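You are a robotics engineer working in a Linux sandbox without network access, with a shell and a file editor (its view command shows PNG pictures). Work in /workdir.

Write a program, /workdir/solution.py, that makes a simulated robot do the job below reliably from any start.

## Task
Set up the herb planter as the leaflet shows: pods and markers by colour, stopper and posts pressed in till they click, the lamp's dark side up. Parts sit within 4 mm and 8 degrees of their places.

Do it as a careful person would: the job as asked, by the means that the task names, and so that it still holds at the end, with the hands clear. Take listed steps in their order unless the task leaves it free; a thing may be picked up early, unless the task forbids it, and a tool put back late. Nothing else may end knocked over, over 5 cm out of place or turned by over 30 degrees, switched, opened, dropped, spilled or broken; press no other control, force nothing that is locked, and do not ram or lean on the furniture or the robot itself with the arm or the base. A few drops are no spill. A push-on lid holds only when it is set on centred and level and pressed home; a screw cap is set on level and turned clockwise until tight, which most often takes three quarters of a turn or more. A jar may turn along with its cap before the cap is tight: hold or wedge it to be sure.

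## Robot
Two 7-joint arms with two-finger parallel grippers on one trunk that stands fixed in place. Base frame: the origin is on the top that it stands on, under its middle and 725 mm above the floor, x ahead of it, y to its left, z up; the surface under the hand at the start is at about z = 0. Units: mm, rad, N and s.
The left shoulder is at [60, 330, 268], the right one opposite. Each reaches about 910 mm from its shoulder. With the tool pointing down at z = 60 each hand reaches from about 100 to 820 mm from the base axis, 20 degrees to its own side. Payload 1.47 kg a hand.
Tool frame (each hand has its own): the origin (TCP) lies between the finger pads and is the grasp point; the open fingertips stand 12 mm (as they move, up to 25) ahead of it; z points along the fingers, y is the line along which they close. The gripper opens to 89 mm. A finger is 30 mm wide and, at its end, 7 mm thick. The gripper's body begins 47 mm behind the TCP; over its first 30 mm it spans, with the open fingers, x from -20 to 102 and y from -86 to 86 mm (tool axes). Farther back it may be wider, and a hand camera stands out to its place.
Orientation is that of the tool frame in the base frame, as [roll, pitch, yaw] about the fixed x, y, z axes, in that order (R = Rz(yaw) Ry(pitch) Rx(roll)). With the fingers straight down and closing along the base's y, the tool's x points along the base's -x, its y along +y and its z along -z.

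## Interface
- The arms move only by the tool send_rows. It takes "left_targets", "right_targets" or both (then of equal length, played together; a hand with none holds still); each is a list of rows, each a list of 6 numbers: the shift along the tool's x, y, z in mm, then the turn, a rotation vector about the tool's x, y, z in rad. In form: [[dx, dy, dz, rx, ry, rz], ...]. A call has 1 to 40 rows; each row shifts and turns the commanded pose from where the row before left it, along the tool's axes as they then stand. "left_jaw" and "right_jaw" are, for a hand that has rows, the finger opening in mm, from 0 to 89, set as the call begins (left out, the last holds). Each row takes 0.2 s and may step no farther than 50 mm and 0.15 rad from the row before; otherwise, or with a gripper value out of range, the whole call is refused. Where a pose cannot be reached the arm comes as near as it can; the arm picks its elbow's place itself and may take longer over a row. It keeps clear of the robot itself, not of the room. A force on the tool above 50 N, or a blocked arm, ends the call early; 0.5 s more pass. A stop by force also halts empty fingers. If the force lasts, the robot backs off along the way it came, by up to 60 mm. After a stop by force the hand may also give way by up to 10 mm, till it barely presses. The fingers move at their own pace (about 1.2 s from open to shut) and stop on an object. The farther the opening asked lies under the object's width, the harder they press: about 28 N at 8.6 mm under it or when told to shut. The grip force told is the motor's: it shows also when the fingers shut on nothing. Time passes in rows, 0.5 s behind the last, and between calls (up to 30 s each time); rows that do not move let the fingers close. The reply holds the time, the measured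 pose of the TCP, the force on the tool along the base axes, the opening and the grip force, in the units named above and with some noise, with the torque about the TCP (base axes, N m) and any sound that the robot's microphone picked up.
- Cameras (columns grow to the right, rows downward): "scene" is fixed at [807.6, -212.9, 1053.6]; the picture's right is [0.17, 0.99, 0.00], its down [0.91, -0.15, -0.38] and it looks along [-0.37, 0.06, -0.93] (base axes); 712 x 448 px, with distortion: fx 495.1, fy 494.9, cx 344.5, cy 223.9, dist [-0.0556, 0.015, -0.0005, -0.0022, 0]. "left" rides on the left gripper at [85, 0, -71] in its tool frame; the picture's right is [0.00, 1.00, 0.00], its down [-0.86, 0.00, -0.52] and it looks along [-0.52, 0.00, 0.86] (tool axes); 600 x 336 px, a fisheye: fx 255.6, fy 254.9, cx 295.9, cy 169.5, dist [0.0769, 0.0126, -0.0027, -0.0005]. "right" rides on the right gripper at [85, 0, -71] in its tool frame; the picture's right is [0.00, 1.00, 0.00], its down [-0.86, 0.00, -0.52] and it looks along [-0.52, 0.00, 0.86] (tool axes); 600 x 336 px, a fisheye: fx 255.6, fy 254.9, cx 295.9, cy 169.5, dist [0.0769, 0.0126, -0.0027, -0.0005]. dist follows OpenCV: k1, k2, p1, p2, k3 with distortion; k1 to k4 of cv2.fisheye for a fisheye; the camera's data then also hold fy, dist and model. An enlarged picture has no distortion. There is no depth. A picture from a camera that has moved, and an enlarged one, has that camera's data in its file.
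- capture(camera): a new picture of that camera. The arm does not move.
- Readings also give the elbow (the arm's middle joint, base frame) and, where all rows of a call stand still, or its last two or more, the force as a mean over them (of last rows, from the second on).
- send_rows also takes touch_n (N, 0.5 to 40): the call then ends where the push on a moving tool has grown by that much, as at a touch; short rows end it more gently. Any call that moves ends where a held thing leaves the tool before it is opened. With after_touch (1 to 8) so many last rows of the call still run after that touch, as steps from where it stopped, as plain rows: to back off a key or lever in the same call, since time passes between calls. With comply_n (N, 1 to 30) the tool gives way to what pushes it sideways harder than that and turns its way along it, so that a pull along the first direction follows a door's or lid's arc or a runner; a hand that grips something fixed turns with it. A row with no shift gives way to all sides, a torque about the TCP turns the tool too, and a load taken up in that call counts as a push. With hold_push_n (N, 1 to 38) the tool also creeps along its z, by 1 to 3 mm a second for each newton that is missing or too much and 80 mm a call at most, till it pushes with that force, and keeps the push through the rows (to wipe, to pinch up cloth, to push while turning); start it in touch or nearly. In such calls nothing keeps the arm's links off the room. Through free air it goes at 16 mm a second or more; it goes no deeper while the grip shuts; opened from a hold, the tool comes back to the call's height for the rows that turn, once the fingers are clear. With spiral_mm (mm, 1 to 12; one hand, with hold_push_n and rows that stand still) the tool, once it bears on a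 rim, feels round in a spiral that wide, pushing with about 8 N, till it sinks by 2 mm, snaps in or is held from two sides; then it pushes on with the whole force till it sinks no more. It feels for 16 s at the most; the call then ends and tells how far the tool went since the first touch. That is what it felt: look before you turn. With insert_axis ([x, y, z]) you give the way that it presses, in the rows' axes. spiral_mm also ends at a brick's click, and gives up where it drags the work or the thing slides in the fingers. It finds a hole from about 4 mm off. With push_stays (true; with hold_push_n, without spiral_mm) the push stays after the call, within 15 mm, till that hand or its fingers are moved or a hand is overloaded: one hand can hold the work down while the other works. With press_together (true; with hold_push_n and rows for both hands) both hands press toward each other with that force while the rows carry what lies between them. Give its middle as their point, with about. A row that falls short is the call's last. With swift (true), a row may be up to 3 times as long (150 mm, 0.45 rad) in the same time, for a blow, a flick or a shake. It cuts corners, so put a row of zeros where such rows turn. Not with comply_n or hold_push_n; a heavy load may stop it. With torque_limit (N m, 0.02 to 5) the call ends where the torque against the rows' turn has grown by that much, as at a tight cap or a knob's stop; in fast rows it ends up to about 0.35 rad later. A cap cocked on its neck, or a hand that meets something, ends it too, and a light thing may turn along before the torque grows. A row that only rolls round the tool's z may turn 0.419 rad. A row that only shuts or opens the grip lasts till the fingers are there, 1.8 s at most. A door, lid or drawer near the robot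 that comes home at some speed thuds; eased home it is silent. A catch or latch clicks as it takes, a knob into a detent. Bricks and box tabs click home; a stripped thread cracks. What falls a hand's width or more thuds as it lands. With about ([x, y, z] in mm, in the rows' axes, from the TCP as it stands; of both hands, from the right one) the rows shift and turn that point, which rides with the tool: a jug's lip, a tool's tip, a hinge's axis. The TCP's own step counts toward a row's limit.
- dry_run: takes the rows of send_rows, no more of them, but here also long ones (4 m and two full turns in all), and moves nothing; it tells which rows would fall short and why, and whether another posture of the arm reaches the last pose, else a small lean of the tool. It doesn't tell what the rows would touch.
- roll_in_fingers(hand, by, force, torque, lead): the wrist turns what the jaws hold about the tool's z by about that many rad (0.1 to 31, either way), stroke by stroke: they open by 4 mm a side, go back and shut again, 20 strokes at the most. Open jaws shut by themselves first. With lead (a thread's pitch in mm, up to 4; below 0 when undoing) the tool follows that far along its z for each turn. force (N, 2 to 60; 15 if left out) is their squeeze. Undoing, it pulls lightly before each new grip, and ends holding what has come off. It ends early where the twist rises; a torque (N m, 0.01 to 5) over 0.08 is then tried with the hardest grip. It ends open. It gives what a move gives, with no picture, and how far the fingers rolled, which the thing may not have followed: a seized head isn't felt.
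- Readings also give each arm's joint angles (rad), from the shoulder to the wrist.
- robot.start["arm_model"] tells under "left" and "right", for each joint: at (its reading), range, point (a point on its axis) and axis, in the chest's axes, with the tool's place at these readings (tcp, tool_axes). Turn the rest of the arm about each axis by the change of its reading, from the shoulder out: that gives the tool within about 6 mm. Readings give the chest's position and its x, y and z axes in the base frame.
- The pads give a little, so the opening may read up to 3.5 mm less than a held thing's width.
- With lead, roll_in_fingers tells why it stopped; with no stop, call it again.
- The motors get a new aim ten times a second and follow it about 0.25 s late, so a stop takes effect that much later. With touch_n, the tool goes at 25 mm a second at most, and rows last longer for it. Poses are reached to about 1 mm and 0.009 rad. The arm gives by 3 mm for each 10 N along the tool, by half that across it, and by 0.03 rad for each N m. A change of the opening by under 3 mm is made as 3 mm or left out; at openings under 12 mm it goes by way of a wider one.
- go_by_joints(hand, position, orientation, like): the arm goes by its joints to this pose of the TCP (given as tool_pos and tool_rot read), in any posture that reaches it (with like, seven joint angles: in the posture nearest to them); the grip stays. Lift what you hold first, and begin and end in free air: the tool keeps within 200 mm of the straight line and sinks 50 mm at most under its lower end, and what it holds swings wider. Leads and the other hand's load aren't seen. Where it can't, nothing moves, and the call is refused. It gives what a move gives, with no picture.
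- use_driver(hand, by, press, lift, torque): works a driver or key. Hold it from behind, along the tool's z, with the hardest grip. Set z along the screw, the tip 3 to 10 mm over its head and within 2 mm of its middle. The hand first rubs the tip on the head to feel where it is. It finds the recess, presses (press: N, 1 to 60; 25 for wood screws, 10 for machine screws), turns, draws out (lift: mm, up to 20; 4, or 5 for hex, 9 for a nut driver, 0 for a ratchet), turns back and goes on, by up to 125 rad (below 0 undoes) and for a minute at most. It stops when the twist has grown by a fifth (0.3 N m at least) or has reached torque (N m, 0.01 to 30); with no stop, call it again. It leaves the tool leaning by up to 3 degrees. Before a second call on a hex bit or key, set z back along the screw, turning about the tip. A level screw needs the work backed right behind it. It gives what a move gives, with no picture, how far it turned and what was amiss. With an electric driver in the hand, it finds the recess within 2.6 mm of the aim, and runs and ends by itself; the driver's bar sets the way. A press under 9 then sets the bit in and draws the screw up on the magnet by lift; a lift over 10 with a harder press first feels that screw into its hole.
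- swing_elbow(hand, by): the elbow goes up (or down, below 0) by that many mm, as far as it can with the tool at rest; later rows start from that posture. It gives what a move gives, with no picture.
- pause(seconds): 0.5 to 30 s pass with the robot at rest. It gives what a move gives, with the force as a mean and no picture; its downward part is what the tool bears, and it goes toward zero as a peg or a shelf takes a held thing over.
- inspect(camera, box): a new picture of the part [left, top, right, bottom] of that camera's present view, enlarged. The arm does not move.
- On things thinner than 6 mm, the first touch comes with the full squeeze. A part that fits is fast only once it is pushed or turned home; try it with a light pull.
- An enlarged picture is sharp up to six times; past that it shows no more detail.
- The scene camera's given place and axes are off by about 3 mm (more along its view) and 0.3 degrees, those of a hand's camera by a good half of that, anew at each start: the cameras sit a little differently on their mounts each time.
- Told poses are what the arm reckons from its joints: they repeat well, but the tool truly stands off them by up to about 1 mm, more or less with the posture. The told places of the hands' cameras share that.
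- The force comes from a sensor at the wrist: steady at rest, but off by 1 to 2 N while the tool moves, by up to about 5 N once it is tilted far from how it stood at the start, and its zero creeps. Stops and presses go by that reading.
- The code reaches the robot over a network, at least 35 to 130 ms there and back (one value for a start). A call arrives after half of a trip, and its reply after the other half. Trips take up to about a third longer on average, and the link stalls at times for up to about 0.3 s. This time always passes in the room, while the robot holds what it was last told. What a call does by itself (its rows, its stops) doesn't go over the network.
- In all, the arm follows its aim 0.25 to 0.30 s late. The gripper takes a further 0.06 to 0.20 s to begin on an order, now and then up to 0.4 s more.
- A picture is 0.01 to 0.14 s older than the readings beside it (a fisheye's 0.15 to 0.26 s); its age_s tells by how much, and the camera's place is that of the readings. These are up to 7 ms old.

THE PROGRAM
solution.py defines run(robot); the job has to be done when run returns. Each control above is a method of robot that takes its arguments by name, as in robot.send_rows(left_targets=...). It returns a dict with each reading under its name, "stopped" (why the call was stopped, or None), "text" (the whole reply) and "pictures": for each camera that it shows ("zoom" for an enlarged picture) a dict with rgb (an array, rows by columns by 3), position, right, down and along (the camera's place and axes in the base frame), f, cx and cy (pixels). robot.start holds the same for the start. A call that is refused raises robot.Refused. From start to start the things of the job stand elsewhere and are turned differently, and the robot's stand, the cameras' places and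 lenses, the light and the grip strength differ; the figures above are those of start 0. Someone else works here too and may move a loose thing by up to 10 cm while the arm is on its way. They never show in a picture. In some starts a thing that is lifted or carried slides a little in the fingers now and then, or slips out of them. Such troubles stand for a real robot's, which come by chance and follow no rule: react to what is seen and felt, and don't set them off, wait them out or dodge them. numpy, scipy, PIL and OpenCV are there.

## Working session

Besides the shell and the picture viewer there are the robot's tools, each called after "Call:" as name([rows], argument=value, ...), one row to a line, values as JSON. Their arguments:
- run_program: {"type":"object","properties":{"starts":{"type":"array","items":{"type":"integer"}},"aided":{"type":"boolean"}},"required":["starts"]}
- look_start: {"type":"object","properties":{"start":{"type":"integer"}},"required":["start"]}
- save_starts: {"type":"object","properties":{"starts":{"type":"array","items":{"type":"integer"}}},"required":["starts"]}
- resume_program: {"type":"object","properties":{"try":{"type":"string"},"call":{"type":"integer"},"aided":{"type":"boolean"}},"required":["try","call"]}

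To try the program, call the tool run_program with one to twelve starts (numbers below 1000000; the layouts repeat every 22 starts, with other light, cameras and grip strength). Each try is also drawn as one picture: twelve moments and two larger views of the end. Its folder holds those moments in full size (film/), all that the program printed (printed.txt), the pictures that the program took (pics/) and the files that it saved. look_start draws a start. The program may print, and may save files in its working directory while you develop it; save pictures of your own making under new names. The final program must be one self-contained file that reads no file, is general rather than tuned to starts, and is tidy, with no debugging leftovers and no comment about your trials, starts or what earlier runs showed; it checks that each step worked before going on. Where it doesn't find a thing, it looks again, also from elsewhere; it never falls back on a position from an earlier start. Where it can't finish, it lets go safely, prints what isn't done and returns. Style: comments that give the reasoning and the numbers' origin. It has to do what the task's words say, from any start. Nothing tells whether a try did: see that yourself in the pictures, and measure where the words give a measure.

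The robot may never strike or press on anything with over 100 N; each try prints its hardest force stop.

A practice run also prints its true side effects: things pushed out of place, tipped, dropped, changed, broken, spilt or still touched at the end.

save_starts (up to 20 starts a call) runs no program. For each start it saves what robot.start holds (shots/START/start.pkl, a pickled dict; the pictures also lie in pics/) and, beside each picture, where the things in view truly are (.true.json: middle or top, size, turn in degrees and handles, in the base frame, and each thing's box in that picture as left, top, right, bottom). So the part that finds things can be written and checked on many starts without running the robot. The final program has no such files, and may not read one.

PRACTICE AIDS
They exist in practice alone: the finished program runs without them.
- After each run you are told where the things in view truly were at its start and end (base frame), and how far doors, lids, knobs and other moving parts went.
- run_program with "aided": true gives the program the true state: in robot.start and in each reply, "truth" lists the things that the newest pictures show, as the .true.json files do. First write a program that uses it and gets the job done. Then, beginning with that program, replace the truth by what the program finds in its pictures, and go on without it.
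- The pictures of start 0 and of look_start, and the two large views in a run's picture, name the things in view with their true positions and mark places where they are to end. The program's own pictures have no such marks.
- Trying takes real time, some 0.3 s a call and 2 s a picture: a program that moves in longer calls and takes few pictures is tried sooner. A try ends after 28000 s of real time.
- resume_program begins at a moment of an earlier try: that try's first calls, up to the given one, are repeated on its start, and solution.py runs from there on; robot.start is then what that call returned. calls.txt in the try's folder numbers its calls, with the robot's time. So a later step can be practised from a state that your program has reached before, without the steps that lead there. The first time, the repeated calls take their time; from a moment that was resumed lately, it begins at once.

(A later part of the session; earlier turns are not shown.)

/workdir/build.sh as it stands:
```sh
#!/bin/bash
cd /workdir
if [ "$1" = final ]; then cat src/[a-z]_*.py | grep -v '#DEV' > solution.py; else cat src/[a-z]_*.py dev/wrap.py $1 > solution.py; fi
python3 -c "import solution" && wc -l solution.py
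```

Call:
run_program(starts=[3,17,110,111,112,114,115,118,119,123], aided=true)

```text
start 3: the program ran to its end; ended at 647 s after 504 calls; force stops 0; side effects: none; picture: runs/016_start3/film.png
truly, at the start (base frame, mm): herb planter middle [501.0, -34.0, 42.0], turned 92.0 degrees; seed basket middle [405.0, -424.0, 22.0], turned 168.0 degrees; green seed pod middle [459.0, -266.0, 36.0], turned 89.0 degrees; seedling dome middle [343.0, -70.0, 28.0], turned -13.0 degrees; green herb marker middle [406.0, 270.0, 52.0], turned 89.0 degrees; seed basket middle [484.0, -428.0, 22.0], turned -20.0 degrees; purple seed pod middle [446.0, 166.0, 36.0], turned 61.0 degrees; seedling dome middle [541.0, 189.0, 31.0], turned -23.0 degrees; purple herb marker middle [530.0, 268.0, 52.0], turned 89.0 degrees; seed basket middle [349.0, -284.0, 34.0], turned 68.0 degrees; red seed pod middle [619.0, -201.0, 36.0], turned 42.0 degrees; seedling dome middle [629.0, 25.0, 31.0], turned 153.0 degrees; red herb marker middle [468.0, 269.0, 52.0], turned 89.0 degrees; grow lamp middle [414.0, -30.0, 59.0], turned 89.0 degrees; filler stopper middle [434.0, 220.0, 22.0], turned 89.0 degrees; lamp post middle [380.0, -209.0, 79.0], turned 89.0 degrees
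truly, at the end (base frame, mm): herb planter middle [501.0, -34.0, 42.0], turned 92.0 degrees; seed basket middle [514.0, -103.0, 62.0], turned -143.0 degrees; green seed pod middle [515.0, -102.0, 68.0], turned 107.0 degrees; seedling dome middle [513.0, -102.0, 91.0], turned 66.0 degrees; green herb marker middle [472.0, -71.0, 80.0], turned 92.0 degrees; seed basket middle [513.0, -33.0, 62.0], turned 45.0 degrees; purple seed pod middle [514.0, -33.0, 68.0], turned -72.0 degrees; seedling dome middle [510.0, 36.0, 91.0], turned -42.0 degrees; purple herb marker middle [470.0, -1.0, 80.0], turned 92.0 degrees; seed basket middle [510.0, 37.0, 62.0], turned 47.0 degrees; red seed pod middle [511.0, 37.0, 68.0], turned 60.0 degrees; seedling dome middle [513.0, -34.0, 91.0], turned -171.0 degrees; red herb marker middle [466.0, 69.0, 80.0], turned 92.0 degrees; grow lamp middle [479.0, -35.0, 167.0], turned 92.0 degrees; filler stopper middle [527.0, -161.0, 74.0], turned 153.0 degrees; lamp post middle [474.0, 99.0, 107.0], turned 36.0 degrees
Setback: the red pod is not between the fingers.
The planter is set up.

start 17: the program ran to its end; ended at 720 s after 567 calls; force stops 0; side effects: none; picture: runs/016_start17/film.png
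truly, at the start (base frame, mm): herb planter middle [530.0, 0.0, 42.0], turned 90.0 degrees; seed basket middle [496.0, -361.0, 27.0], turned -14.0 degrees; green seed pod middle [460.0, -235.0, 36.0], turned 90.0 degrees; seedling dome middle [371.0, -45.0, 31.0], turned -89.0 degrees; green herb marker middle [396.0, 300.0, 52.0], turned 90.0 degrees; seed basket middle [326.0, -307.0, 22.0], turned -104.0 degrees; purple seed pod middle [460.0, 200.0, 36.0], turned 90.0 degrees; seedling dome middle [624.0, 283.0, 31.0], turned -77.0 degrees; purple herb marker middle [520.0, 300.0, 52.0], turned 90.0 degrees; seed basket middle [301.0, -100.0, 22.0], turned 80.0 degrees; red seed pod middle [563.0, -224.0, 36.0], turned 128.0 degrees; seedling dome middle [660.0, 127.0, 28.0], turned -48.0 degrees; red herb marker middle [458.0, 300.0, 52.0], turned 90.0 degrees; grow lamp middle [410.0, 0.0, 59.0], turned 90.0 degrees; filler stopper middle [425.0, 250.0, 22.0], turned 90.0 degrees; lamp post middle [380.0, -180.0, 79.0], turned 90.0 degrees
truly, at the end (base frame, mm): herb planter middle [530.0, 0.0, 42.0], turned 90.0 degrees; seed basket middle [543.0, -70.0, 62.0], turned 76.0 degrees; green seed pod middle [543.0, -69.0, 68.0], turned 127.0 degrees; seedling dome middle [543.0, 71.0, 91.0], turned -122.0 degrees; green herb marker middle [500.0, -35.0, 80.0], turned 90.0 degrees; seed basket middle [543.0, 2.0, 62.0], turned -164.0 degrees; purple seed pod middle [544.0, 1.0, 68.0], turned 90.0 degrees; seedling dome middle [543.0, -70.0, 91.0], turned -120.0 degrees; purple herb marker middle [500.0, 35.0, 80.0], turned 90.0 degrees; seed basket middle [543.0, 70.0, 62.0], turned -119.0 degrees; red seed pod middle [544.0, 71.0, 68.0], turned 159.0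 degrees; seedling dome middle [543.0, 3.0, 91.0], turned -104.0 degrees; red herb marker middle [500.0, 105.0, 80.0], turned 90.0 degrees; grow lamp middle [509.0, 0.0, 167.0], turned 90.0 degrees; filler stopper middle [552.0, -128.0, 74.0], turned 138.0 degrees; lamp post middle [508.0, 134.0, 107.0], turned -155.0 degrees
Setback: the basket is no longer where it was.
The planter is set up.

start 110: the program ran to its end; ended at 743 s after 594 calls; force stops 0; side effects: none; picture: runs/016_start110/film.png
truly, at the start (base frame, mm): herb planter middle [481.0, -156.0, 42.0], turned 135.0 degrees; seed basket middle [692.0, -337.0, 34.0], turned 168.0 degrees; green seed pod middle [622.0, -363.0, 36.0], turned 163.0 degrees; seedling dome middle [474.0, 12.0, 31.0], turned 73.0 degrees; green herb marker middle [174.0, -38.0, 52.0], turned 135.0 degrees; seed basket middle [666.0, -527.0, 21.0], turned 48.0 degrees; purple seed pod middle [286.0, -36.0, 36.0], turned 103.0 degrees; seedling dome middle [306.0, 127.0, 31.0], turned 134.0 degrees; purple herb marker middle [262.0, 49.0, 52.0], turned 135.0 degrees; seed basket middle [544.0, -424.0, 34.0], turned 135.0 degrees; red seed pod middle [658.0, -216.0, 36.0], turned 73.0 degrees; seedling dome middle [374.0, 80.0, 31.0], turned -28.0 degrees; red herb marker middle [218.0, 6.0, 52.0], turned 135.0 degrees; grow lamp middle [396.0, -240.0, 59.0], turned 135.0 degrees; filler stopper middle [230.0, -53.0, 22.0], turned 135.0 degrees; lamp post middle [502.0, -389.0, 79.0], turned 135.0 degrees
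truly, at the end (base frame, mm): herb planter middle [480.0, -156.0, 42.0], turned 135.0 degrees; seed basket middle [489.0, -147.0, 62.0], turned -156.0 degrees; green seed pod middle [539.0, -198.0, 68.0], turned 168.0 degrees; seedling dome middle [538.0, -197.0, 91.0], turned 28.0 degrees; green herb marker middle [484.0, -201.0, 80.0], turned 135.0 degrees; seed basket middle [440.0, -97.0, 62.0], turned -58.0 degrees; purple seed pod middle [490.0, -148.0, 68.0], turned 93.0 degrees; seedling dome middle [439.0, -99.0, 91.0], turned 61.0 degrees; purple herb marker middle [435.0, -153.0, 80.0], turned 135.0 degrees; seed basket middle [539.0, -197.0, 62.0], turned 152.0 degrees; red seed pod middle [441.0, -98.0, 68.0], turned 109.0 degrees; seedling dome middle [488.0, -148.0, 91.0], turned -57.0 degrees; red herb marker middle [385.0, -103.0, 80.0], turned 135.0 degrees; grow lamp middle [465.0, -171.0, 167.0], turned 135.0 degrees; filler stopper middle [586.0, -231.0, 74.0], turned -169.0 degrees; lamp post middle [370.0, -77.0, 107.0], turned -103.0 degrees
Setback: the red pod is not between the fingers.
Setback: row 1 steps farther than a row can; nothing moved.
Setback: the post is no longer where it was.
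The planter is set up.

start 111: the program ran to its end; ended at 1079 s after 779 calls; force stops 0; side effects: none; picture: runs/016_start111/film.png
truly, at the start (base frame, mm): herb planter middle [547.0, -136.0, 42.0], turned 133.0 degrees; seed basket middle [755.0, -375.0, 34.0], turned 146.0 degrees; green seed pod middle [657.0, -355.0, 36.0], turned 133.0 degrees; seedling dome middle [417.0, 23.0, 31.0], turned 133.0 degrees; green herb marker middle [243.0, -10.0, 52.0], turned 133.0 degrees; seed basket middle [704.0, -528.0, 22.0], turned 56.0 degrees; purple seed pod middle [340.0, -70.0, 36.0], turned 49.0 degrees; seedling dome middle [548.0, -1.0, 31.0], turned 86.0 degrees; purple herb marker middle [333.0, 75.0, 52.0], turned 133.0 degrees; seed basket middle [739.0, -246.0, 34.0], turned 121.0 degrees; red seed pod middle [715.0, -322.0, 36.0], turned 32.0 degrees; seedling dome middle [690.0, -96.0, 27.0], turned -97.0 degrees; red herb marker middle [288.0, 32.0, 52.0], turned 133.0 degrees; grow lamp middle [459.0, -219.0, 59.0], turned 133.0 degrees; filler stopper middle [299.0, -27.0, 22.0], turned 133.0 degrees; lamp post middle [561.0, -370.0, 79.0], turned 133.0 degrees
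truly, at the end (base frame, mm): herb planter middle [547.0, -136.0, 42.0], turned 133.0 degrees; seed basket middle [507.0, -76.0, 62.0], turned 178.0 degrees; green seed pod middle [605.0, -178.0, 68.0], turned 151.0 degrees; seedling dome middle [603.0, -178.0, 91.0], turned 35.0 degrees; green herb marker middle [244.0, -10.0, 52.0], turned 134.0 degrees; seed basket middle [604.0, -179.0, 62.0], turned 88.0 degrees; purple seed pod middle [555.0, -127.0, 68.0], turned 5.0 degrees; seedling dome middle [554.0, -128.0, 91.0], turned 36.0 degrees; purple herb marker middle [333.0, 75.0, 52.0], turned 133.0 degrees; seed basket middle [555.0, -128.0, 62.0], turned 126.0 degrees; red seed pod middle [507.0, -77.0, 68.0], turned 61.0 degrees; seedling dome middle [506.0, -76.0, 91.0], turned -144.0 degrees; red herb marker middle [288.0, 32.0, 52.0], turned 133.0 degrees; grow lamp middle [459.0, -219.0, 59.0], turned 133.0 degrees; filler stopper middle [299.0, -27.0, 22.0], turned 133.0 degrees; lamp post middle [561.0, -370.0, 79.0], turned 133.0 degrees
Setback: the green marker did not come up.
Setback: no green marker is to be found.
Setback: no green marker is to be found.
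Setback: no green marker is to be found.
Setback: no green marker is to be found.
Setback: no green marker is to be found.
Setback: no green marker is to be found.
Not done: green marker, purple marker, red marker, stopper, post, post, lamp.

start 112: the program ran to its end; ended at 875 s after 675 calls; force stops 1, the hardest at 118 N; side effects: none; picture: runs/016_start112/film.png
truly, at the start (base frame, mm): herb planter middle [540.0, -54.0, 42.0], turned 88.0 degrees; seed basket middle [548.0, -344.0, 34.0], turned -154.0 degrees; green seed pod middle [464.0, -287.0, 36.0], turned 88.0 degrees; seedling dome middle [600.0, 170.0, 31.0], turned -84.0 degrees; green herb marker middle [415.0, 250.0, 52.0], turned 88.0 degrees; seed basket middle [462.0, -442.0, 22.0], turned -8.0 degrees; purple seed pod middle [492.0, 135.0, 36.0], turned -16.0 degrees; seedling dome middle [625.0, 279.0, 31.0], turned -134.0 degrees; purple herb marker middle [538.0, 247.0, 52.0], turned 88.0 degrees; seed basket middle [306.0, -320.0, 21.0], turned -85.0 degrees; red seed pod middle [559.0, -240.0, 36.0], turned -114.0 degrees; seedling dome middle [631.0, -53.0, 31.0], turned -24.0 degrees; red herb marker middle [476.0, 248.0, 52.0], turned 88.0 degrees; grow lamp middle [420.0, -50.0, 59.0], turned 88.0 degrees; filler stopper middle [442.0, 199.0, 22.0], turned 88.0 degrees; lamp post middle [386.0, -229.0, 79.0], turned 88.0 degrees
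truly, at the end (base frame, mm): herb planter middle [534.0, -77.0, 42.0], turned 83.0 degrees; seed basket middle [538.0, -149.0, 62.0], turned -138.0 degrees; green seed pod middle [537.0, -149.0, 68.0], turned 117.0 degrees; seedling dome middle [555.0, -6.0, 91.0], turned -142.0 degrees; green herb marker middle [500.0, -108.0, 80.0], turned 87.0 degrees; seed basket middle [546.0, -78.0, 62.0], turned 30.0 degrees; purple seed pod middle [546.0, -79.0, 68.0], turned -90.0 degrees; seedling dome middle [547.0, -78.0, 91.0], turned -147.0 degrees; purple herb marker middle [508.0, -39.0, 80.0], turned 83.0 degrees; seed basket middle [555.0, -8.0, 62.0], turned -22.0 degrees; red seed pod middle [555.0, -9.0, 68.0], turned -178.0 degrees; seedling dome middle [536.0, -149.0, 91.0], turned 12.0 degrees; red herb marker middle [517.0, 31.0, 80.0], turned 84.0 degrees; grow lamp middle [421.0, -50.0, 59.0], turned 88.0 degrees; filler stopper middle [541.0, -209.0, 78.0], turned 88.0 degrees; lamp post middle [386.0, -229.0, 79.0], turned 88.0 degrees
Setback: the stopper does not sit right.
Setback: the stopper does not sit right.
Setback: the stopper does not sit right.
Setback: the planter is no longer where it was.
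Setback: the stopper has not clicked.
Setback: the stopper has not clicked.
Setback: the stopper has not clicked.
Not done: stopper, post, post, lamp.

start 114: the program ran to its end; ended at 634 s after 499 calls; force stops 0; side effects: none; picture: runs/016_start114/film.png
truly, at the start (base frame, mm): herb planter middle [536.0, -43.0, 42.0], turned 89.0 degrees; seed basket middle [505.0, -429.0, 22.0], turned -135.0 degrees; green seed pod middle [463.0, -277.0, 36.0], turned 89.0 degrees; seedling dome middle [366.0, 9.0, 31.0], turned 62.0 degrees; green herb marker middle [407.0, 259.0, 52.0], turned 89.0 degrees; seed basket middle [427.0, -424.0, 22.0], turned -84.0 degrees; purple seed pod middle [469.0, 158.0, 36.0], turned 89.0 degrees; seedling dome middle [629.0, 31.0, 31.0], turned -27.0 degrees; purple herb marker middle [530.0, 257.0, 52.0], turned 89.0 degrees; seed basket middle [388.0, -276.0, 34.0], turned 89.0 degrees; red seed pod middle [517.0, -290.0, 36.0], turned 83.0 degrees; seedling dome middle [634.0, 193.0, 31.0], turned 160.0 degrees; red herb marker middle [469.0, 258.0, 52.0], turned 89.0 degrees; grow lamp middle [416.0, -41.0, 59.0], turned 89.0 degrees; filler stopper middle [435.0, 209.0, 22.0], turned 89.0 degrees; lamp post middle [384.0, -221.0, 79.0], turned 89.0 degrees
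truly, at the end (base frame, mm): herb planter middle [536.0, -43.0, 42.0], turned 89.0 degrees; seed basket middle [548.0, -113.0, 62.0], turned -98.0 degrees; green seed pod middle [548.0, -113.0, 68.0], turned 108.0 degrees; seedling dome middle [548.0, -114.0, 91.0], turned 102.0 degrees; green herb marker middle [507.0, -79.0, 80.0], turned 89.0 degrees; seed basket middle [550.0, -44.0, 62.0], turned -46.0 degrees; purple seed pod middle [550.0, -44.0, 68.0], turned 115.0 degrees; seedling dome middle [548.0, -44.0, 91.0], turned 16.0 degrees; purple herb marker middle [507.0, -7.0, 80.0], turned 89.0 degrees; seed basket middle [550.0, 27.0, 62.0], turned 59.0 degrees; red seed pod middle [549.0, 27.0, 68.0], turned 113.0 degrees; seedling dome middle [550.0, 26.0, 91.0], turned 119.0 degrees; red herb marker middle [508.0, 62.0, 80.0], turned 89.0 degrees; grow lamp middle [515.0, -42.0, 167.0], turned 89.0 degrees; filler stopper middle [556.0, -171.0, 74.0], turned 151.0 degrees; lamp post middle [512.0, -177.0, 107.0], turned 62.0 degrees
The planter is set up.

start 115: the program ran to its end; ended at 951 s after 772 calls; force stops 0; side effects: none; picture: runs/016_start115/film.png
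truly, at the start (base frame, mm): herb planter middle [543.0, -48.0, 42.0], turned 91.0 degrees; seed basket middle [568.0, -367.0, 34.0], turned 138.0 degrees; green seed pod middle [479.0, -284.0, 36.0], turned 91.0 degrees; seedling dome middle [553.0, 158.0, 31.0], turned 91.0 degrees; green herb marker middle [402.0, 249.0, 52.0], turned 91.0 degrees; seed basket middle [429.0, -441.0, 22.0], turned -6.0 degrees; purple seed pod middle [468.0, 151.0, 36.0], turned 91.0 degrees; seedling dome middle [606.0, 244.0, 31.0], turned 91.0 degrees; purple herb marker middle [526.0, 252.0, 52.0], turned 91.0 degrees; seed basket middle [645.0, -76.0, 34.0], turned 49.0 degrees; red seed pod middle [584.0, -262.0, 36.0], turned 161.0 degrees; seedling dome middle [640.0, 22.0, 31.0], turned -123.0 degrees; red herb marker middle [464.0, 251.0, 52.0], turned 91.0 degrees; grow lamp middle [423.0, -51.0, 59.0], turned 91.0 degrees; filler stopper middle [432.0, 200.0, 22.0], turned 91.0 degrees; lamp post middle [398.0, -231.0, 79.0], turned 91.0 degrees
truly, at the end (base frame, mm): herb planter middle [527.0, -51.0, 42.0], turned 84.0 degrees; seed basket middle [538.0, -51.0, 62.0], turned 169.0 degrees; green seed pod middle [530.0, -120.0, 68.0], turned 89.0 degrees; seedling dome middle [537.0, -50.0, 91.0], turned 91.0 degrees; green herb marker middle [494.0, -82.0, 80.0], turned 84.0 degrees; seed basket middle [530.0, -121.0, 62.0], turned 39.0 degrees; purple seed pod middle [537.0, -50.0, 68.0], turned 83.0 degrees; seedling dome middle [544.0, 18.0, 91.0], turned 33.0 degrees; purple herb marker middle [500.0, -12.0, 80.0], turned 85.0 degrees; seed basket middle [545.0, 18.0, 62.0], turned 54.0 degrees; red seed pod middle [544.0, 18.0, 68.0], turned -174.0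 degrees; seedling dome middle [530.0, -121.0, 91.0], turned -105.0 degrees; red herb marker middle [507.0, 56.0, 80.0], turned 84.0 degrees; grow lamp middle [505.0, -48.0, 167.0], turned 84.0 degrees; filler stopper middle [536.0, -180.0, 74.0], turned 37.0 degrees; lamp post middle [492.0, -182.0, 107.0], turned 84.0 degrees
Setback: the stopper does not sit right.
Setback: the stopper does not sit right.
Setback: the stopper does not sit right.
Setback: the stopper does not sit right.
Setback: the stopper does not sit right.
The planter is set up.

start 118: the program ran to its end; ended at 756 s after 553 calls; force stops 0; side effects: none; picture: runs/016_start118/film.png
truly, at the start (base frame, mm): herb planter middle [524.0, -78.0, 42.0], turned 89.0 degrees; seed basket middle [547.0, -405.0, 34.0], turned 179.0 degrees; green seed pod middle [468.0, -343.0, 36.0], turned 152.0 degrees; seedling dome middle [621.0, -77.0, 31.0], turned 157.0 degrees; green herb marker middle [396.0, 225.0, 52.0], turned 89.0 degrees; seed basket middle [436.0, -503.0, 22.0], turned -149.0 degrees; purple seed pod middle [442.0, 105.0, 36.0], turned -8.0 degrees; seedling dome middle [592.0, 246.0, 31.0], turned -110.0 degrees; purple herb marker middle [520.0, 223.0, 52.0], turned 89.0 degrees; seed basket middle [545.0, -339.0, 34.0], turned 126.0 degrees; red seed pod middle [612.0, -224.0, 36.0], turned -61.0 degrees; seedling dome middle [655.0, 36.0, 28.0], turned 167.0 degrees; red herb marker middle [458.0, 224.0, 52.0], turned 89.0 degrees; grow lamp middle [404.0, -75.0, 59.0], turned 89.0 degrees; filler stopper middle [479.0, 174.0, 22.0], turned -117.0 degrees; lamp post middle [369.0, -254.0, 79.0], turned 89.0 degrees
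truly, at the end (base frame, mm): herb planter middle [522.0, -78.0, 42.0], turned 88.0 degrees; seed basket middle [535.0, -79.0, 62.0], turned -108.0 degrees; green seed pod middle [533.0, -146.0, 68.0], turned 180.0 degrees; seedling dome middle [533.0, -148.0, 91.0], turned -176.0 degrees; green herb marker middle [490.0, -111.0, 80.0], turned 88.0 degrees; seed basket middle [533.0, -147.0, 62.0], turned -112.0 degrees; purple seed pod middle [536.0, -78.0, 68.0], turned 9.0 degrees; seedling dome middle [535.0, -79.0, 91.0], turned -167.0 degrees; purple herb marker middle [493.0, -41.0, 80.0], turned 89.0 degrees; seed basket middle [537.0, -7.0, 62.0], turned 162.0 degrees; red seed pod middle [537.0, -6.0, 68.0], turned -11.0 degrees; seedling dome middle [537.0, -5.0, 91.0], turned 105.0 degrees; red herb marker middle [495.0, 29.0, 80.0], turned 88.0 degrees; grow lamp middle [501.0, -78.0, 167.0], turned 88.0 degrees; filler stopper middle [540.0, -207.0, 74.0], turned -108.0 degrees; lamp post middle [496.0, -211.0, 107.0], turned 106.0 degrees
Setback: the lamp does not sit right.
The planter is set up.

start 119: the program ran to its end; ended at 739 s after 549 calls; force stops 0; side effects: none; picture: runs/016_start119/film.png
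truly, at the start (base frame, mm): herb planter middle [552.0, -156.0, 42.0], turned 135.0 degrees; seed basket middle [676.0, -563.0, 22.0], turned 147.0 degrees; green seed pod middle [668.0, -371.0, 36.0], turned 135.0 degrees; seedling dome middle [589.0, -8.0, 27.0], turned -147.0 degrees; green herb marker middle [245.0, -38.0, 52.0], turned 135.0 degrees; seed basket middle [768.0, -366.0, 34.0], turned -158.0 degrees; purple seed pod middle [361.0, -64.0, 36.0], turned 135.0 degrees; seedling dome middle [649.0, -65.0, 27.0], turned -57.0 degrees; purple herb marker middle [332.0, 49.0, 52.0], turned 135.0 degrees; seed basket middle [377.0, -301.0, 22.0], turned 135.0 degrees; red seed pod middle [704.0, -332.0, 36.0], turned 121.0 degrees; seedling dome middle [409.0, 100.0, 31.0], turned 174.0 degrees; red herb marker middle [288.0, 6.0, 52.0], turned 135.0 degrees; grow lamp middle [467.0, -240.0, 59.0], turned 135.0 degrees; filler stopper middle [301.0, -53.0, 22.0], turned 135.0 degrees; lamp post middle [573.0, -389.0, 79.0], turned 135.0 degrees
truly, at the end (base frame, mm): herb planter middle [552.0, -155.0, 42.0], turned 135.0 degrees; seed basket middle [561.0, -146.0, 62.0], turned -159.0 degrees; green seed pod middle [610.0, -196.0, 68.0], turned 107.0 degrees; seedling dome middle [511.0, -98.0, 89.0], turned 151.0 degrees; green herb marker middle [556.0, -202.0, 80.0], turned -45.0 degrees; seed basket middle [609.0, -195.0, 62.0], turned -148.0 degrees; purple seed pod middle [562.0, -146.0, 68.0], turned 155.0 degrees; seedling dome middle [560.0, -146.0, 91.0], turned -88.0 degrees; purple herb marker middle [506.0, -152.0, 80.0], turned -45.0 degrees; seed basket middle [509.0, -97.0, 62.0], turned 61.0 degrees; red seed pod middle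 [509.0, -97.0, 68.0], turned 135.0 degrees; seedling dome middle [608.0, -195.0, 91.0], turned 127.0 degrees; red herb marker middle [455.0, -102.0, 80.0], turned -45.0 degrees; grow lamp middle [536.0, -171.0, 167.0], turned 135.0 degrees; filler stopper middle [658.0, -230.0, 74.0], turned -164.0 degrees; lamp post middle [441.0, -76.0, 107.0], turned -111.0 degrees
Setback: the basket is not between the fingers.
The planter is set up.

start 123: the program ran to its end; ended at 687 s after 523 calls; force stops 0; side effects: none; picture: runs/016_start123/film.png
truly, at the start (base frame, mm): herb planter middle [538.0, 225.0, 42.0], turned 178.0 degrees; seed basket middle [850.0, 175.0, 34.0], turned 67.0 degrees; green seed pod middle [752.0, 170.0, 36.0], turned 175.0 degrees; seedling dome middle [583.0, 326.0, 31.0], turned -160.0 degrees; green herb marker middle [235.0, 99.0, 52.0], turned 178.0 degrees; seed basket middle [869.0, 82.0, 34.0], turned -74.0 degrees; purple seed pod middle [336.0, 161.0, 36.0], turned 178.0 degrees; seedling dome middle [444.0, 365.0, 26.0], turned 178.0 degrees; purple herb marker middle [238.0, 223.0, 52.0], turned 178.0 degrees; seed basket middle [803.0, 81.0, 34.0], turned -82.0 degrees; red seed pod middle [728.0, 272.0, 36.0], turned 22.0 degrees; seedling dome middle [369.0, 339.0, 31.0], turned -125.0 degrees; red herb marker middle [236.0, 161.0, 52.0], turned 178.0 degrees; grow lamp middle [535.0, 105.0, 59.0], turned 178.0 degrees; filler stopper middle [285.0, 127.0, 22.0], turned 178.0 degrees; lamp post middle [714.0, 71.0, 79.0], turned 178.0 degrees
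truly, at the end (base frame, mm): herb planter middle [538.0, 225.0, 42.0], turned 178.0 degrees; seed basket middle [609.0, 235.0, 62.0], turned 74.0 degrees; green seed pod middle [610.0, 234.0, 68.0], turned -171.0 degrees; seedling dome middle [609.0, 236.0, 91.0], turned 118.0 degrees; green herb marker middle [572.0, 194.0, 80.0], turned -2.0 degrees; seed basket middle [540.0, 238.0, 62.0], turned -51.0 degrees; purple seed pod middle [541.0, 238.0, 68.0], turned -141.0 degrees; seedling dome middle [470.0, 239.0, 91.0], turned 103.0 degrees; purple herb marker middle [501.0, 195.0, 80.0], turned 178.0 degrees; seed basket middle [469.0, 238.0, 62.0], turned -61.0 degrees; red seed pod middle [470.0, 239.0, 68.0], turned 5.0 degrees; seedling dome middle [540.0, 238.0, 91.0], turned -128.0 degrees; red herb marker middle [432.0, 198.0, 80.0], turned 178.0 degrees; grow lamp middle [537.0, 203.0, 167.0], turned 178.0 degrees; filler stopper middle [667.0, 244.0, 74.0], turned -61.0 degrees; lamp post middle [404.0, 207.0, 107.0], turned -75.0 degrees
The planter is set up.
```

```bash
cd /workdir && sed -n '/===== stopper/,$p' runs/016_start112/log.txt | grep -v "TRUTH MOVED\|=====" | cut -c1-190 | head -64
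```

```text
401 506s plan right 1.44 [442.16 198.86 48.67] [ 0. -0. -1.] 48 direct
411 521s measure stopper s0.67/40 moved [-0.69 0.34 0. ] T[-0.5 0.2 -0. ] tilt 0/0
418 528s last s0.53/43 [ 0.22 -0.16 0.06]
419 530s grip 30.10 27.90 [0.8 0.6 1.6]
423 538s load s0.54/33 change 0.29 was T[-0.1 -0.5 -0.2] tilt 0/0 now T[-0.1 -0.3 -0.4] tilt 0/0
424 538s planter s0.99/58 [ 0.97 -0.05 0.16] T[0.9 0.6 0.2] tilt 0/0 dyaw 0.1
426 541s down 0.00 0.71 True [0. 0.1 0.4] T[-0.3 0.1 -0.1] tilt 0/0
428 542s planter s0.99/31 [-0.64 -0.09 -0.06] T[0.3 0.5 0.1] tilt 0/0 dyaw 0.5
429 544s press 20 0.50 [-1.8 -0.9 17.9] T[ 0.3 -0.1 -0.4] tilt 1/1
430 546s >> heard: snap
430 546s press 38 -3.59 [-1.5 0.1 34.2] T[ 0. -0. -3.5] tilt 1/0
434 550s check s0.58/34 [-0.12 3.44 0.27] 0.00 T[3.8 0.9 0.1] tilt 0/0
441 560s check s0.65/68 [-0.56 3.48 -0.32] 0.00 T[3.8 0.9 0.1] tilt 0/0
441 560s TROUBLE the stopper does not sit right
451 565s again post [401. 150. 79.] t0.0
459 578s measure stopper s0.69/68 moved [-0.22 -0.14 -0.11] T[ 0.1 0.3 -0.4] tilt 1/0
459 578s plan right 1.25 [ 555.01 -182.19 100.31] [ 0. -0.02 -1. ] 48 direct
462 582s measure stopper s0.65/102 moved [ 0. -0.1 -0.08] T[ 0.1 0.2 -0.4] tilt 3/0
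466 587s last s0.54/21 [-0.22 -0.36 0.01]
467 589s grip 29.50 27.60 [-0.2 0.4 0.2]
468 590s >> heard: pop
471 593s load s0.56/34 change 0.26 was T[-0.3 -0.1 -0.4] tilt 0/3 now T[-0.2 -0. -0.6] tilt 0/3
472 593s planter s0.96/63 [-2.77 -0.21 0.1 ] T[-0.5 0.3 0.2] tilt 0/0 dyaw 0.5
474 596s down 0.00 0.61 True [-0.4 0. 0.6] T[ 0.3 0.2 -1.2] tilt 0/2
476 597s planter s1.00/29 [ 0.16 -0. 0.01] T[-0.3 0.3 0.2] tilt 0/0 dyaw 0.5
477 599s press 20 0.10 [-1.8 0.2 16.7] T[ 0.6 0.3 -0.7] tilt 1/1
478 601s >> heard: snap
478 601s press 38 -2.49 [-1.3 0.2 35.6] T[ 0.1 0.5 -2.3] tilt 1/0
482 606s check s0.55/34 [-0.73 5.03 0.54] 0.01 T[6. 1.4 0.2] tilt 0/0
489 615s check s0.61/68 [-1.2 5.53 -0.57] 0.00 T[6. 1.4 0.2] tilt 0/0
489 615s TROUBLE the stopper does not sit right
499 620s again green marker e4 tilt 0/0; dome e5 tilt 0/0; post [401. 150. 79.] t0.0
507 634s measure stopper s0.67/68 moved [-0.21 -0.23 -0.13] T[ 0.2 0.2 -0.5] tilt 1/0
507 634s plan right 1.31 [ 547.83 -183.23 100.16] [ 0.01 -0.02 -1. ] 48 direct
510 642s measure stopper s0.66/102 moved [-0.04 0.13 0.51] T[0.2 0.3 0. ] tilt 2/0
514 647s last s0.34/34 [ 0.51 -0.35 0.02]
515 648s grip 29.50 28.00 [0.1 0. 0.2]
516 649s >> heard: pop
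519 655s load s0.52/33 change 0.13 was T[ 0.3 -0.4 -0.5] tilt 0/2 now T[ 0.3 -0.3 -0.6] tilt 0/2
520 655s planter s0.95/63 [-3.4 -0.72 0.22] T[0.3 0.5 0.4] tilt 0/0 dyaw 0.0
522 659s down 0.00 0.97 True [-0.4 0. 0.8] T[ 0.5 0.4 -0.6] tilt 0/2
524 660s planter s0.98/30 [ 0.15 0.01 -0.07] T[0.4 0.6 0.4] tilt 0/0 dyaw -0.0
525 662s press 20 0.24 [-3.3 0. 18.6] T[ 0.1 0. -0.4] tilt 1/1
526 664s >> heard: snap
526 664s press 38 -1.46 [-2.8 -1. 34.9] T[ 0.2 0.3 -1.1] tilt 1/0
530 668s check s0.60/34 [-0.1 3.96 0.24] 0.00 T[4.4 0.3 0.4] tilt 0/0
537 679s check s0.60/68 [-0.81 4.41 -0.63] 0.00 T[4.4 0.3 0.4] tilt 0/0
537 679s TROUBLE the stopper does not sit right
547 683s again dome e4 tilt 0/0; post [401. 150. 79.] t0.0
555 696s measure stopper s0.63/68 moved [-0.26 -0.1 0.55] T[-0.3 -0.3 0.3] tilt 3/0
555 696s plan right 1.36 [ 544.15 -184.55 100.9 ] [-0.06 0.01 -1. ] 48 direct
558 700s measure stopper s0.62/102 moved [ 0.12 -0.03 -0.52] T[-0.2 -0.3 -0.2] tilt 0/0
562 705s last s0.47/24 [ 0.12 -0.02 -0.02]
563 707s grip 30.10 27.70 [0.3 0.1 0.3]
568 711s load s0.24/34 change 0.10 was T[-0.3 0.6 0.2] tilt 0/7 now T[-0.2 0.5 0.2] tilt 0/7
569 711s planter s0.22/65 [ 2.44 1.57 -0.17] T[ -0.2 7.1 -16.8] tilt 0/7 dyaw 0.6
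569 711s TROUBLE the planter is no longer where it was
571 717s >> heard: pop
579 718s again stopper e2 tilt 0/13; post [401. 150. 79.] t0.0
582 724s load s0.38/33 change 0.27 was T[0.6 1. 0.4] tilt 0/13 now T[0.6 0.9 0.6] tilt 0/13
583 724s planter s0.99/57 [ 0.64 0.38 -0.1 ] T[-0.5 0.4 0.3] tilt 0/0 dyaw 0.0
588 730s down 0.00 5.87 True [0.5 0. 0.1] T[0.4 1.6 0.1] tilt 0/16
590 748s >> the right tool went since the first touch: [-2.2, 0.2, -2.0]
590 748s spiral 3.47 [-1.3 2.1 8.7] [0.27 1.79 3.47]
```

```bash
cd /workdir && sed -n '/===== stopper/,$p' runs/016_start115/log.txt | grep -v "TRUTH MOVED\|=====" | cut -c1-170 | head -22; grep -h -A14 "===== stopper" runs/016_start{3,17,110,114,118,119,123}/log.txt | grep "press\|snap\|down" | cut -c1-120
```

```text
362 463s plan right 1.43 [432.78 200.19 48.67] [ 0. -0. -1.] 48 direct
371 479s measure stopper s0.71/40 moved [-0.32 -0.1 0. ] T[ 0.5 0.1 -0. ] tilt 0/0
378 488s last s0.48/43 [0.35 0.21 0.01]
379 489s grip 29.20 27.90 [ 0. -0.3 -0.2]
383 495s load s0.33/32 change 0.04 was T[ 0.3 -0.2 -0.3] tilt 0/0 now T[ 0.3 -0.2 -0.3] tilt 0/0
384 495s planter s0.95/73 [ 1.17 -0.4 0.29] T[1.6 0.1 0.7] tilt 0/0 dyaw 0.5
386 499s down 0.00 0.68 True [-0.1 -0.5 0.3] T[0.6 0. 0.4] tilt 0/0
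388 500s planter s0.96/48 [ 0.11 -0.32 0.08] T[ 1.7 -0.2 0.8] tilt 0/0 dyaw 0.5
389 502s press 20 0.29 [-1.7 -0.5 17.2] T[0.7 0.1 0.1] tilt 1/1
390 504s >> heard: snap
390 504s press 38 -1.41 [-3.2 -1. 36.4] T[ 0.3 -0.1 -0.6] tilt 1/0
394 508s check s0.52/34 [-0.87 3.44 0.45] 0.00 T[4.8 0.4 0.8] tilt 0/0
401 519s check s0.56/68 [-0.04 4.1 -0.5 ] 0.00 T[4.8 0.4 0.8] tilt 0/0
401 519s TROUBLE the stopper does not sit right
417 524s again basket e5 tilt 0/0; dome e4 tilt 0/0; post [394. 149. 79.] t0.0
425 538s measure stopper s0.58/68 moved [-0.04 0.31 0.63] T[0.7 0.5 0.9] tilt 1/0
425 538s plan right 1.17 [ 565.23 -175.65 101.56] [ 0.02 0.01 -1. ] 48 direct
428 542s measure stopper s0.59/102 moved [-0.01 -0.04 -0.22] T[0.7 0.5 0.7] tilt 2/0
432 547s last s0.48/27 [0.21 0.36 0.02]
433 548s grip 29.60 27.60 [-0.9 -0.6 0.3]
434 550s >> heard: pop
437 552s load s0.57/35 change 0.05 was T[1.3 1.3 0.5] tilt 0/2 now T[1.3 1.3 0.4] tilt 0/2
408 507s down 0.00 4.84 True [-0.3 0.2 0.2] T[ 0.7 -0.3 -0.3] tilt 0/0
414 515s press 20 0.21 [-1.5 1.5 17.1] T[ 0.5 -0.5 0. ] tilt 1/0
415 516s >> heard: snap
415 516s press 38 -1.06 [-2.2 2. 35.4] T[ 0.5 -0.2 -0.3] tilt 3/0
481 615s down 0.00 0.70 True [-0.8 0. 1.1] T[ 0.8 -0.2 0.3] tilt 0/0
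484 618s >> heard: snap
484 618s press 20 -0.58 [-2.6 1.5 17.2] T[ 0.5 0.1 -0. ] tilt 1/0
459 572s down 0.00 1.46 True [-0.4 0. 1.3] T[ 0.4 -0.4 1. ] tilt 0/0
462 575s press 20 1.19 [-2. -0.6 18.3] T[ 0.7 -0.5 0.9] tilt 0/0
463 576s >> heard: snap
463 576s press 38 -0.51 [-2.9 -0.7 36.6] T[0.7 0.4 0.2] tilt 1/0
405 522s >> heard: snap
405 522s down 0.00 -0.12 True [ 0.6 0.8 -0.2] T[-0. -0.8 -0.6] tilt 0/3
391 529s down 0.00 0.79 True [-0.2 0.4 1.1] T[ 0.2 -0.2 0.3] tilt 0/0
394 532s >> heard: snap
394 532s press 20 -0.43 [-1.8 0.3 17.6] T[-0.5 0.1 0.2] tilt 1/0
458 625s down 0.00 0.79 True [-0.6 -0.5 0.6] T[ 1. -1.1 0.5] tilt 0/0
461 629s press 20 0.49 [-2.1 -0.4 17.7] T[ 1.2 -1.1 0.2] tilt 1/1
462 630s >> heard: snap
462 630s press 38 -1.11 [-2.3 -1.1 35.1] T[ 1. -1.2 -0.4] tilt 2/0
408 540s down 0.00 0.14 True [-0.3 0.3 0.8] T[ 0.3 -0.4 0.1] tilt 0/0
434 577s down 0.00 1.63 True [-0.4 -0.7 0.2] T[ 1.1 -0.7 0.4] tilt 0/0
```

```bash
cd /workdir && awk '$1>=590' runs/016_start112/log.txt | grep -v "TRUTH MOVED\|=====" | cut -c1-230 | head -24; cat > dev/x2.py <<'E'
def _run(robot):
    def show(t, r): print(t, r['right_tool_pos'], r['right_tool_rot'], r['right_contact_force'], [l[:150] for l in r['text'].split('\n') if 'heard' in l or 'stop' in l or 'command' in l], [t['centre'] for t in r.get('truth', []) if 'planter' in t['name']])
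    show('start', robot.start)
    for f in (20, 38):
        show(f, robot.send_rows(right_targets=[[0]*6]*6, hold_push_n=f, comply_n=2))
    show('pause', robot.pause(seconds=.6))
    show('row', robot.send_rows(right_targets=[[0]*6]))
    show('open', robot.send_rows(right_targets=[[0]*6], right_jaw=40))
    show('cap', robot.capture(camera='scene'))
E
./build.sh dev/x2.py
```

```text
590 748s >> the right tool went since the first touch: [-2.2, 0.2, -2.0]
590 748s spiral 3.47 [-1.3 2.1 8.7] [0.27 1.79 3.47]
593 768s >> the right tool went since the first touch: [0.1, 0.4, -0.7]
593 768s spiral 2.97 [0.5 1.9 4.9] [-1. 2.65 2.97]
596 770s planter s0.99/37 [-1.49 -0.54 -0.2 ] T[-0.9 -0.1 0.1] tilt 0/0 dyaw 0.5
597 772s press 20 3.29 [-1.2 0.2 18. ] T[ 0.7 2.8 -1.7] tilt 1/34
598 774s press 38 3.00 [-1.2 -0.2 36.3] T[ 0.6 2.7 -2. ] tilt 1/34
599 776s press 38 2.40 [-0.9 -0.1 38.4] T[ 0.8 2.7 -2.6] tilt 2/34
600 777s >> stopped in row 1 (right hand): the force on the tool passed its limit at 118 N (the readings are from after the stop); the commanded pose is now the measured one
607 787s check s0.52/68 [-0.87 0.87 0.99] 0.00 T[ 0.5 2.2 -4. ] tilt 0/29
610 794s fingerpress 8.11 [-0.3 0.2 0.8]
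617 804s check s0.49/68 [-1.01 0.58 1.1 ] 0.00 T[ 0.5 2.2 -4. ] tilt 0/29
617 804s TROUBLE the stopper has not clicked
626 808s again dome e4 tilt 0/0; stopper e6 tilt 0/32; post [401. 150. 79.] t0.0
636 820s check s0.51/68 [-1.21 0.81 0.92] 0.00 T[ 0.5 2.2 -4. ] tilt 0/29
639 827s fingerpress 8.21 [0.1 0.2 0.3]
646 837s check s0.53/68 [-1.04 0.71 1.11] 0.00 T[ 0.5 2.2 -4. ] tilt 0/29
646 837s TROUBLE the stopper has not clicked
655 841s again dome e4 tilt 0/0; stopper e6 tilt 0/32; post [401. 150. 79.] t0.0
663 854s check s0.50/68 [-1.06 0.78 0.85] 0.00 T[ 0.5 2.2 -4. ] tilt 0/29
666 861s fingerpress 8.21 [-0.8 0.4 1.2]
673 870s check s0.51/68 [-1.08 0.61 1.11] 0.00 T[ 0.5 2.2 -4. ] tilt 0/29
673 870s TROUBLE the stopper has not clicked
675 875s END real 1124.05 cpu 76.96
1886 solution.py
```

Call:
resume_program(try="016_start112", call=428, aided=true)

```text
start 112: the program ran to its end; ended at 550 s after 6 calls; force stops 0; side effects: none; picture: runs/017_start112/film.png
truly, at the start (base frame, mm): herb planter middle [540.0, -54.0, 42.0], turned 88.0 degrees; seed basket middle [548.0, -344.0, 34.0], turned -154.0 degrees; green seed pod middle [464.0, -287.0, 36.0], turned 88.0 degrees; seedling dome middle [600.0, 170.0, 31.0], turned -84.0 degrees; green herb marker middle [415.0, 250.0, 52.0], turned 88.0 degrees; seed basket middle [462.0, -442.0, 22.0], turned -8.0 degrees; purple seed pod middle [492.0, 135.0, 36.0], turned -16.0 degrees; seedling dome middle [625.0, 279.0, 31.0], turned -134.0 degrees; purple herb marker middle [538.0, 247.0, 52.0], turned 88.0 degrees; seed basket middle [306.0, -320.0, 21.0], turned -85.0 degrees; red seed pod middle [559.0, -240.0, 36.0], turned -114.0 degrees; seedling dome middle [631.0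, -53.0, 31.0], turned -24.0 degrees; red herb marker middle [476.0, 248.0, 52.0], turned 88.0 degrees; grow lamp middle [420.0, -50.0, 59.0], turned 88.0 degrees; filler stopper middle [442.0, 199.0, 22.0], turned 88.0 degrees; lamp post middle [386.0, -229.0, 79.0], turned 88.0 degrees
truly, at the end (base frame, mm): herb planter middle [540.0, -54.0, 42.0], turned 88.0 degrees; seed basket middle [551.0, -124.0, 62.0], turned -136.0 degrees; green seed pod middle [552.0, -124.0, 68.0], turned 116.0 degrees; seedling dome middle [554.0, 15.0, 91.0], turned -141.0 degrees; green herb marker middle [508.0, -88.0, 80.0], turned 88.0 degrees; seed basket middle [552.0, -54.0, 62.0], turned 29.0 degrees; purple seed pod middle [553.0, -55.0, 68.0], turned -95.0 degrees; seedling dome middle [552.0, -54.0, 91.0], turned 168.0 degrees; purple herb marker middle [511.0, -18.0, 80.0], turned 88.0 degrees; seed basket middle [555.0, 16.0, 62.0], turned -16.0 degrees; red seed pod middle [555.0, 17.0, 68.0], turned -174.0 degrees; seedling dome middle [550.0, -124.0, 91.0], turned 2.0 degrees; red herb marker middle [513.0, 53.0, 80.0], turned 88.0 degrees; grow lamp middle [420.0, -50.0, 59.0], turned 88.0 degrees; filler stopper middle [558.0, -182.0, 74.0], turned -34.0 degrees; lamp post middle [386.0, -229.0, 79.0], turned 88.0 degrees
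start [558.7, -181.7, 103.2] [3.14, -0.002, 1.276] [0.0, 0.0, 0.3] [] [[540.0, -54.0, 42.0]]
20 [559.1, -181.9, 102.9] [3.133, -0.003, 1.274] [-1.6, -0.8, 17.8] [] [[540.0, -54.0, 42.0]]
38 [558.5, -182.3, 99.4] [3.124, -0.016, 1.271] [-2.1, -0.2, 35.1] ['heard: snap'] [[540.0, -54.0, 42.0]]
pause [558.5, -182.3, 99.4] [3.124, -0.016, 1.271] [-1.8, -0.1, 35.0] [] [[540.0, -54.0, 42.0]]
row [558.5, -182.3, 99.4] [3.124, -0.016, 1.271] [-1.8, 0.0, 34.9] [] [[540.0, -54.0, 42.0]]
open [557.8, -182.3, 99.4] [3.124, -0.016, 1.271] [-0.2, 0.2, 0.0] [] [[540.0, -54.0, 42.0]]
```

```bash
cd /workdir && sed -n '428,433p' runs/016_start112/calls.log | cut -c1-200; grep "^43[0-4].*TRUTH" runs/016_start112/log.txt | head -3; cat > dev/x2.py <<'E'
def _run(robot):
    def show(t, r): print(t, r['right_tool_pos'], r['right_tool_rot'], r['right_contact_force'], r['right_grip_width'], [l[:150] for l in r['text'].split('\n') if 'heard' in l or 'stopped' in l or 'command' in l], [t['centre'] for t in r.get('truth', []) if 'planter' in t['name']])
    for f in (20, 38):
        show(f, robot.send_rows(right_targets=[[0]*6]*6, hold_push_n=f, comply_n=2, insert_axis=[0,0,1]))
    for i in range(4):
        show('row', robot.send_rows(right_targets=[[0,0,-1,0,0,0]]))
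E
./build.sh dev/x2.py
```

```text
428 542.0 inspect {'camera': 'right', 'box': [83, 0, 352, 263]} 
429 543.9 send_rows {'hold_push_n': 20, 'insert_axis': [-0.0, -0.0, 1.0], 'comply_n': 2, 'right_targets': 6} 
430 545.7 send_rows {'hold_push_n': 38, 'insert_axis': [-0.0, -0.01, 1.0], 'comply_n': 2, 'right_targets': 6} heard: snap
431 547.1 send_rows {'right_targets': 1, 'right_jaw': 40.0} 
432 548.7 send_rows {'right_targets': 4} 
433 549.8 pause {'seconds': 0.6} 
432 549s TRUTH MOVED seed basket [551.0, -124.0, 62.0] -> [548.0, -124.0, 62.0] 0
432 549s TRUTH MOVED green seed pod [552.0, -124.0, 68.0] -> [549.0, -124.0, 68.0] 0
432 549s TRUTH MOVED purple seed pod [554.0, -54.0, 68.0] -> [551.0, -55.0, 68.0] 0
1883 solution.py
```

Call:
resume_program(try="016_start112", call=428, aided=true)

```text
start 112: the program ran to its end; ended at 549 s after 6 calls; force stops 0; side effects: herb stopper is still touched; picture: runs/018_start112/film.png
truly, at the start (base frame, mm): herb planter middle [540.0, -54.0, 42.0], turned 88.0 degrees; seed basket middle [548.0, -344.0, 34.0], turned -154.0 degrees; green seed pod middle [464.0, -287.0, 36.0], turned 88.0 degrees; seedling dome middle [600.0, 170.0, 31.0], turned -84.0 degrees; green herb marker middle [415.0, 250.0, 52.0], turned 88.0 degrees; seed basket middle [462.0, -442.0, 22.0], turned -8.0 degrees; purple seed pod middle [492.0, 135.0, 36.0], turned -16.0 degrees; seedling dome middle [625.0, 279.0, 31.0], turned -134.0 degrees; purple herb marker middle [538.0, 247.0, 52.0], turned 88.0 degrees; seed basket middle [306.0, -320.0, 21.0], turned -85.0 degrees; red seed pod middle [559.0, -240.0, 36.0], turned -114.0 degrees; seedling dome middle [631.0, -53.0, 31.0], turned -24.0 degrees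; red herb marker middle [476.0, 248.0, 52.0], turned 88.0 degrees; grow lamp middle [420.0, -50.0, 59.0], turned 88.0 degrees; filler stopper middle [442.0, 199.0, 22.0], turned 88.0 degrees; lamp post middle [386.0, -229.0, 79.0], turned 88.0 degrees
truly, at the end (base frame, mm): herb planter middle [540.0, -54.0, 42.0], turned 88.0 degrees; seed basket middle [551.0, -124.0, 62.0], turned -136.0 degrees; green seed pod middle [552.0, -124.0, 68.0], turned 116.0 degrees; seedling dome middle [554.0, 15.0, 91.0], turned -141.0 degrees; green herb marker middle [509.0, -88.0, 80.0], turned 89.0 degrees; seed basket middle [553.0, -54.0, 62.0], turned 29.0 degrees; purple seed pod middle [554.0, -55.0, 68.0], turned -95.0 degrees; seedling dome middle [553.0, -54.0, 91.0], turned 168.0 degrees; purple herb marker middle [511.0, -18.0, 80.0], turned 88.0 degrees; seed basket middle [555.0, 16.0, 62.0], turned -16.0 degrees; red seed pod middle [555.0, 17.0, 68.0], turned -174.0 degrees; seedling dome middle [551.0, -124.0, 91.0], turned 3.0 degrees; red herb marker middle [513.0, 53.0, 80.0], turned 89.0 degrees; grow lamp middle [420.0, -50.0, 59.0], turned 88.0 degrees; filler stopper middle [559.0, -182.0, 74.0], turned -34.0 degrees; lamp post middle [386.0, -229.0, 79.0], turned 88.0 degrees
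20 [558.9, -182.1, 102.9] [3.133, -0.003, 1.274] [-1.6, -0.7, 17.9] 30.1 [] [[540.0, -54.0, 42.0]]
38 [558.5, -182.2, 99.1] [3.126, -0.016, 1.271] [-1.8, 0.0, 34.3] 29.5 ['heard: snap'] [[540.0, -54.0, 42.0]]
row [558.5, -182.1, 98.8] [3.126, -0.016, 1.271] [-1.1, 0.2, 33.6] 29.5 [] [[540.0, -54.0, 42.0]]
row [558.5, -182.1, 98.8] [3.126, -0.016, 1.271] [-0.2, 0.4, 31.8] 29.5 [] [[540.0, -54.0, 42.0]]
row [558.5, -182.1, 98.8] [3.126, -0.014, 1.271] [1.1, 0.7, 29.7] 29.5 [] [[540.0, -54.0, 42.0]]
row [558.5, -182.1, 98.8] [3.126, -0.014, 1.271] [2.0, 0.9, 27.8] 29.5 [] [[540.0, -54.0, 42.0]]
```

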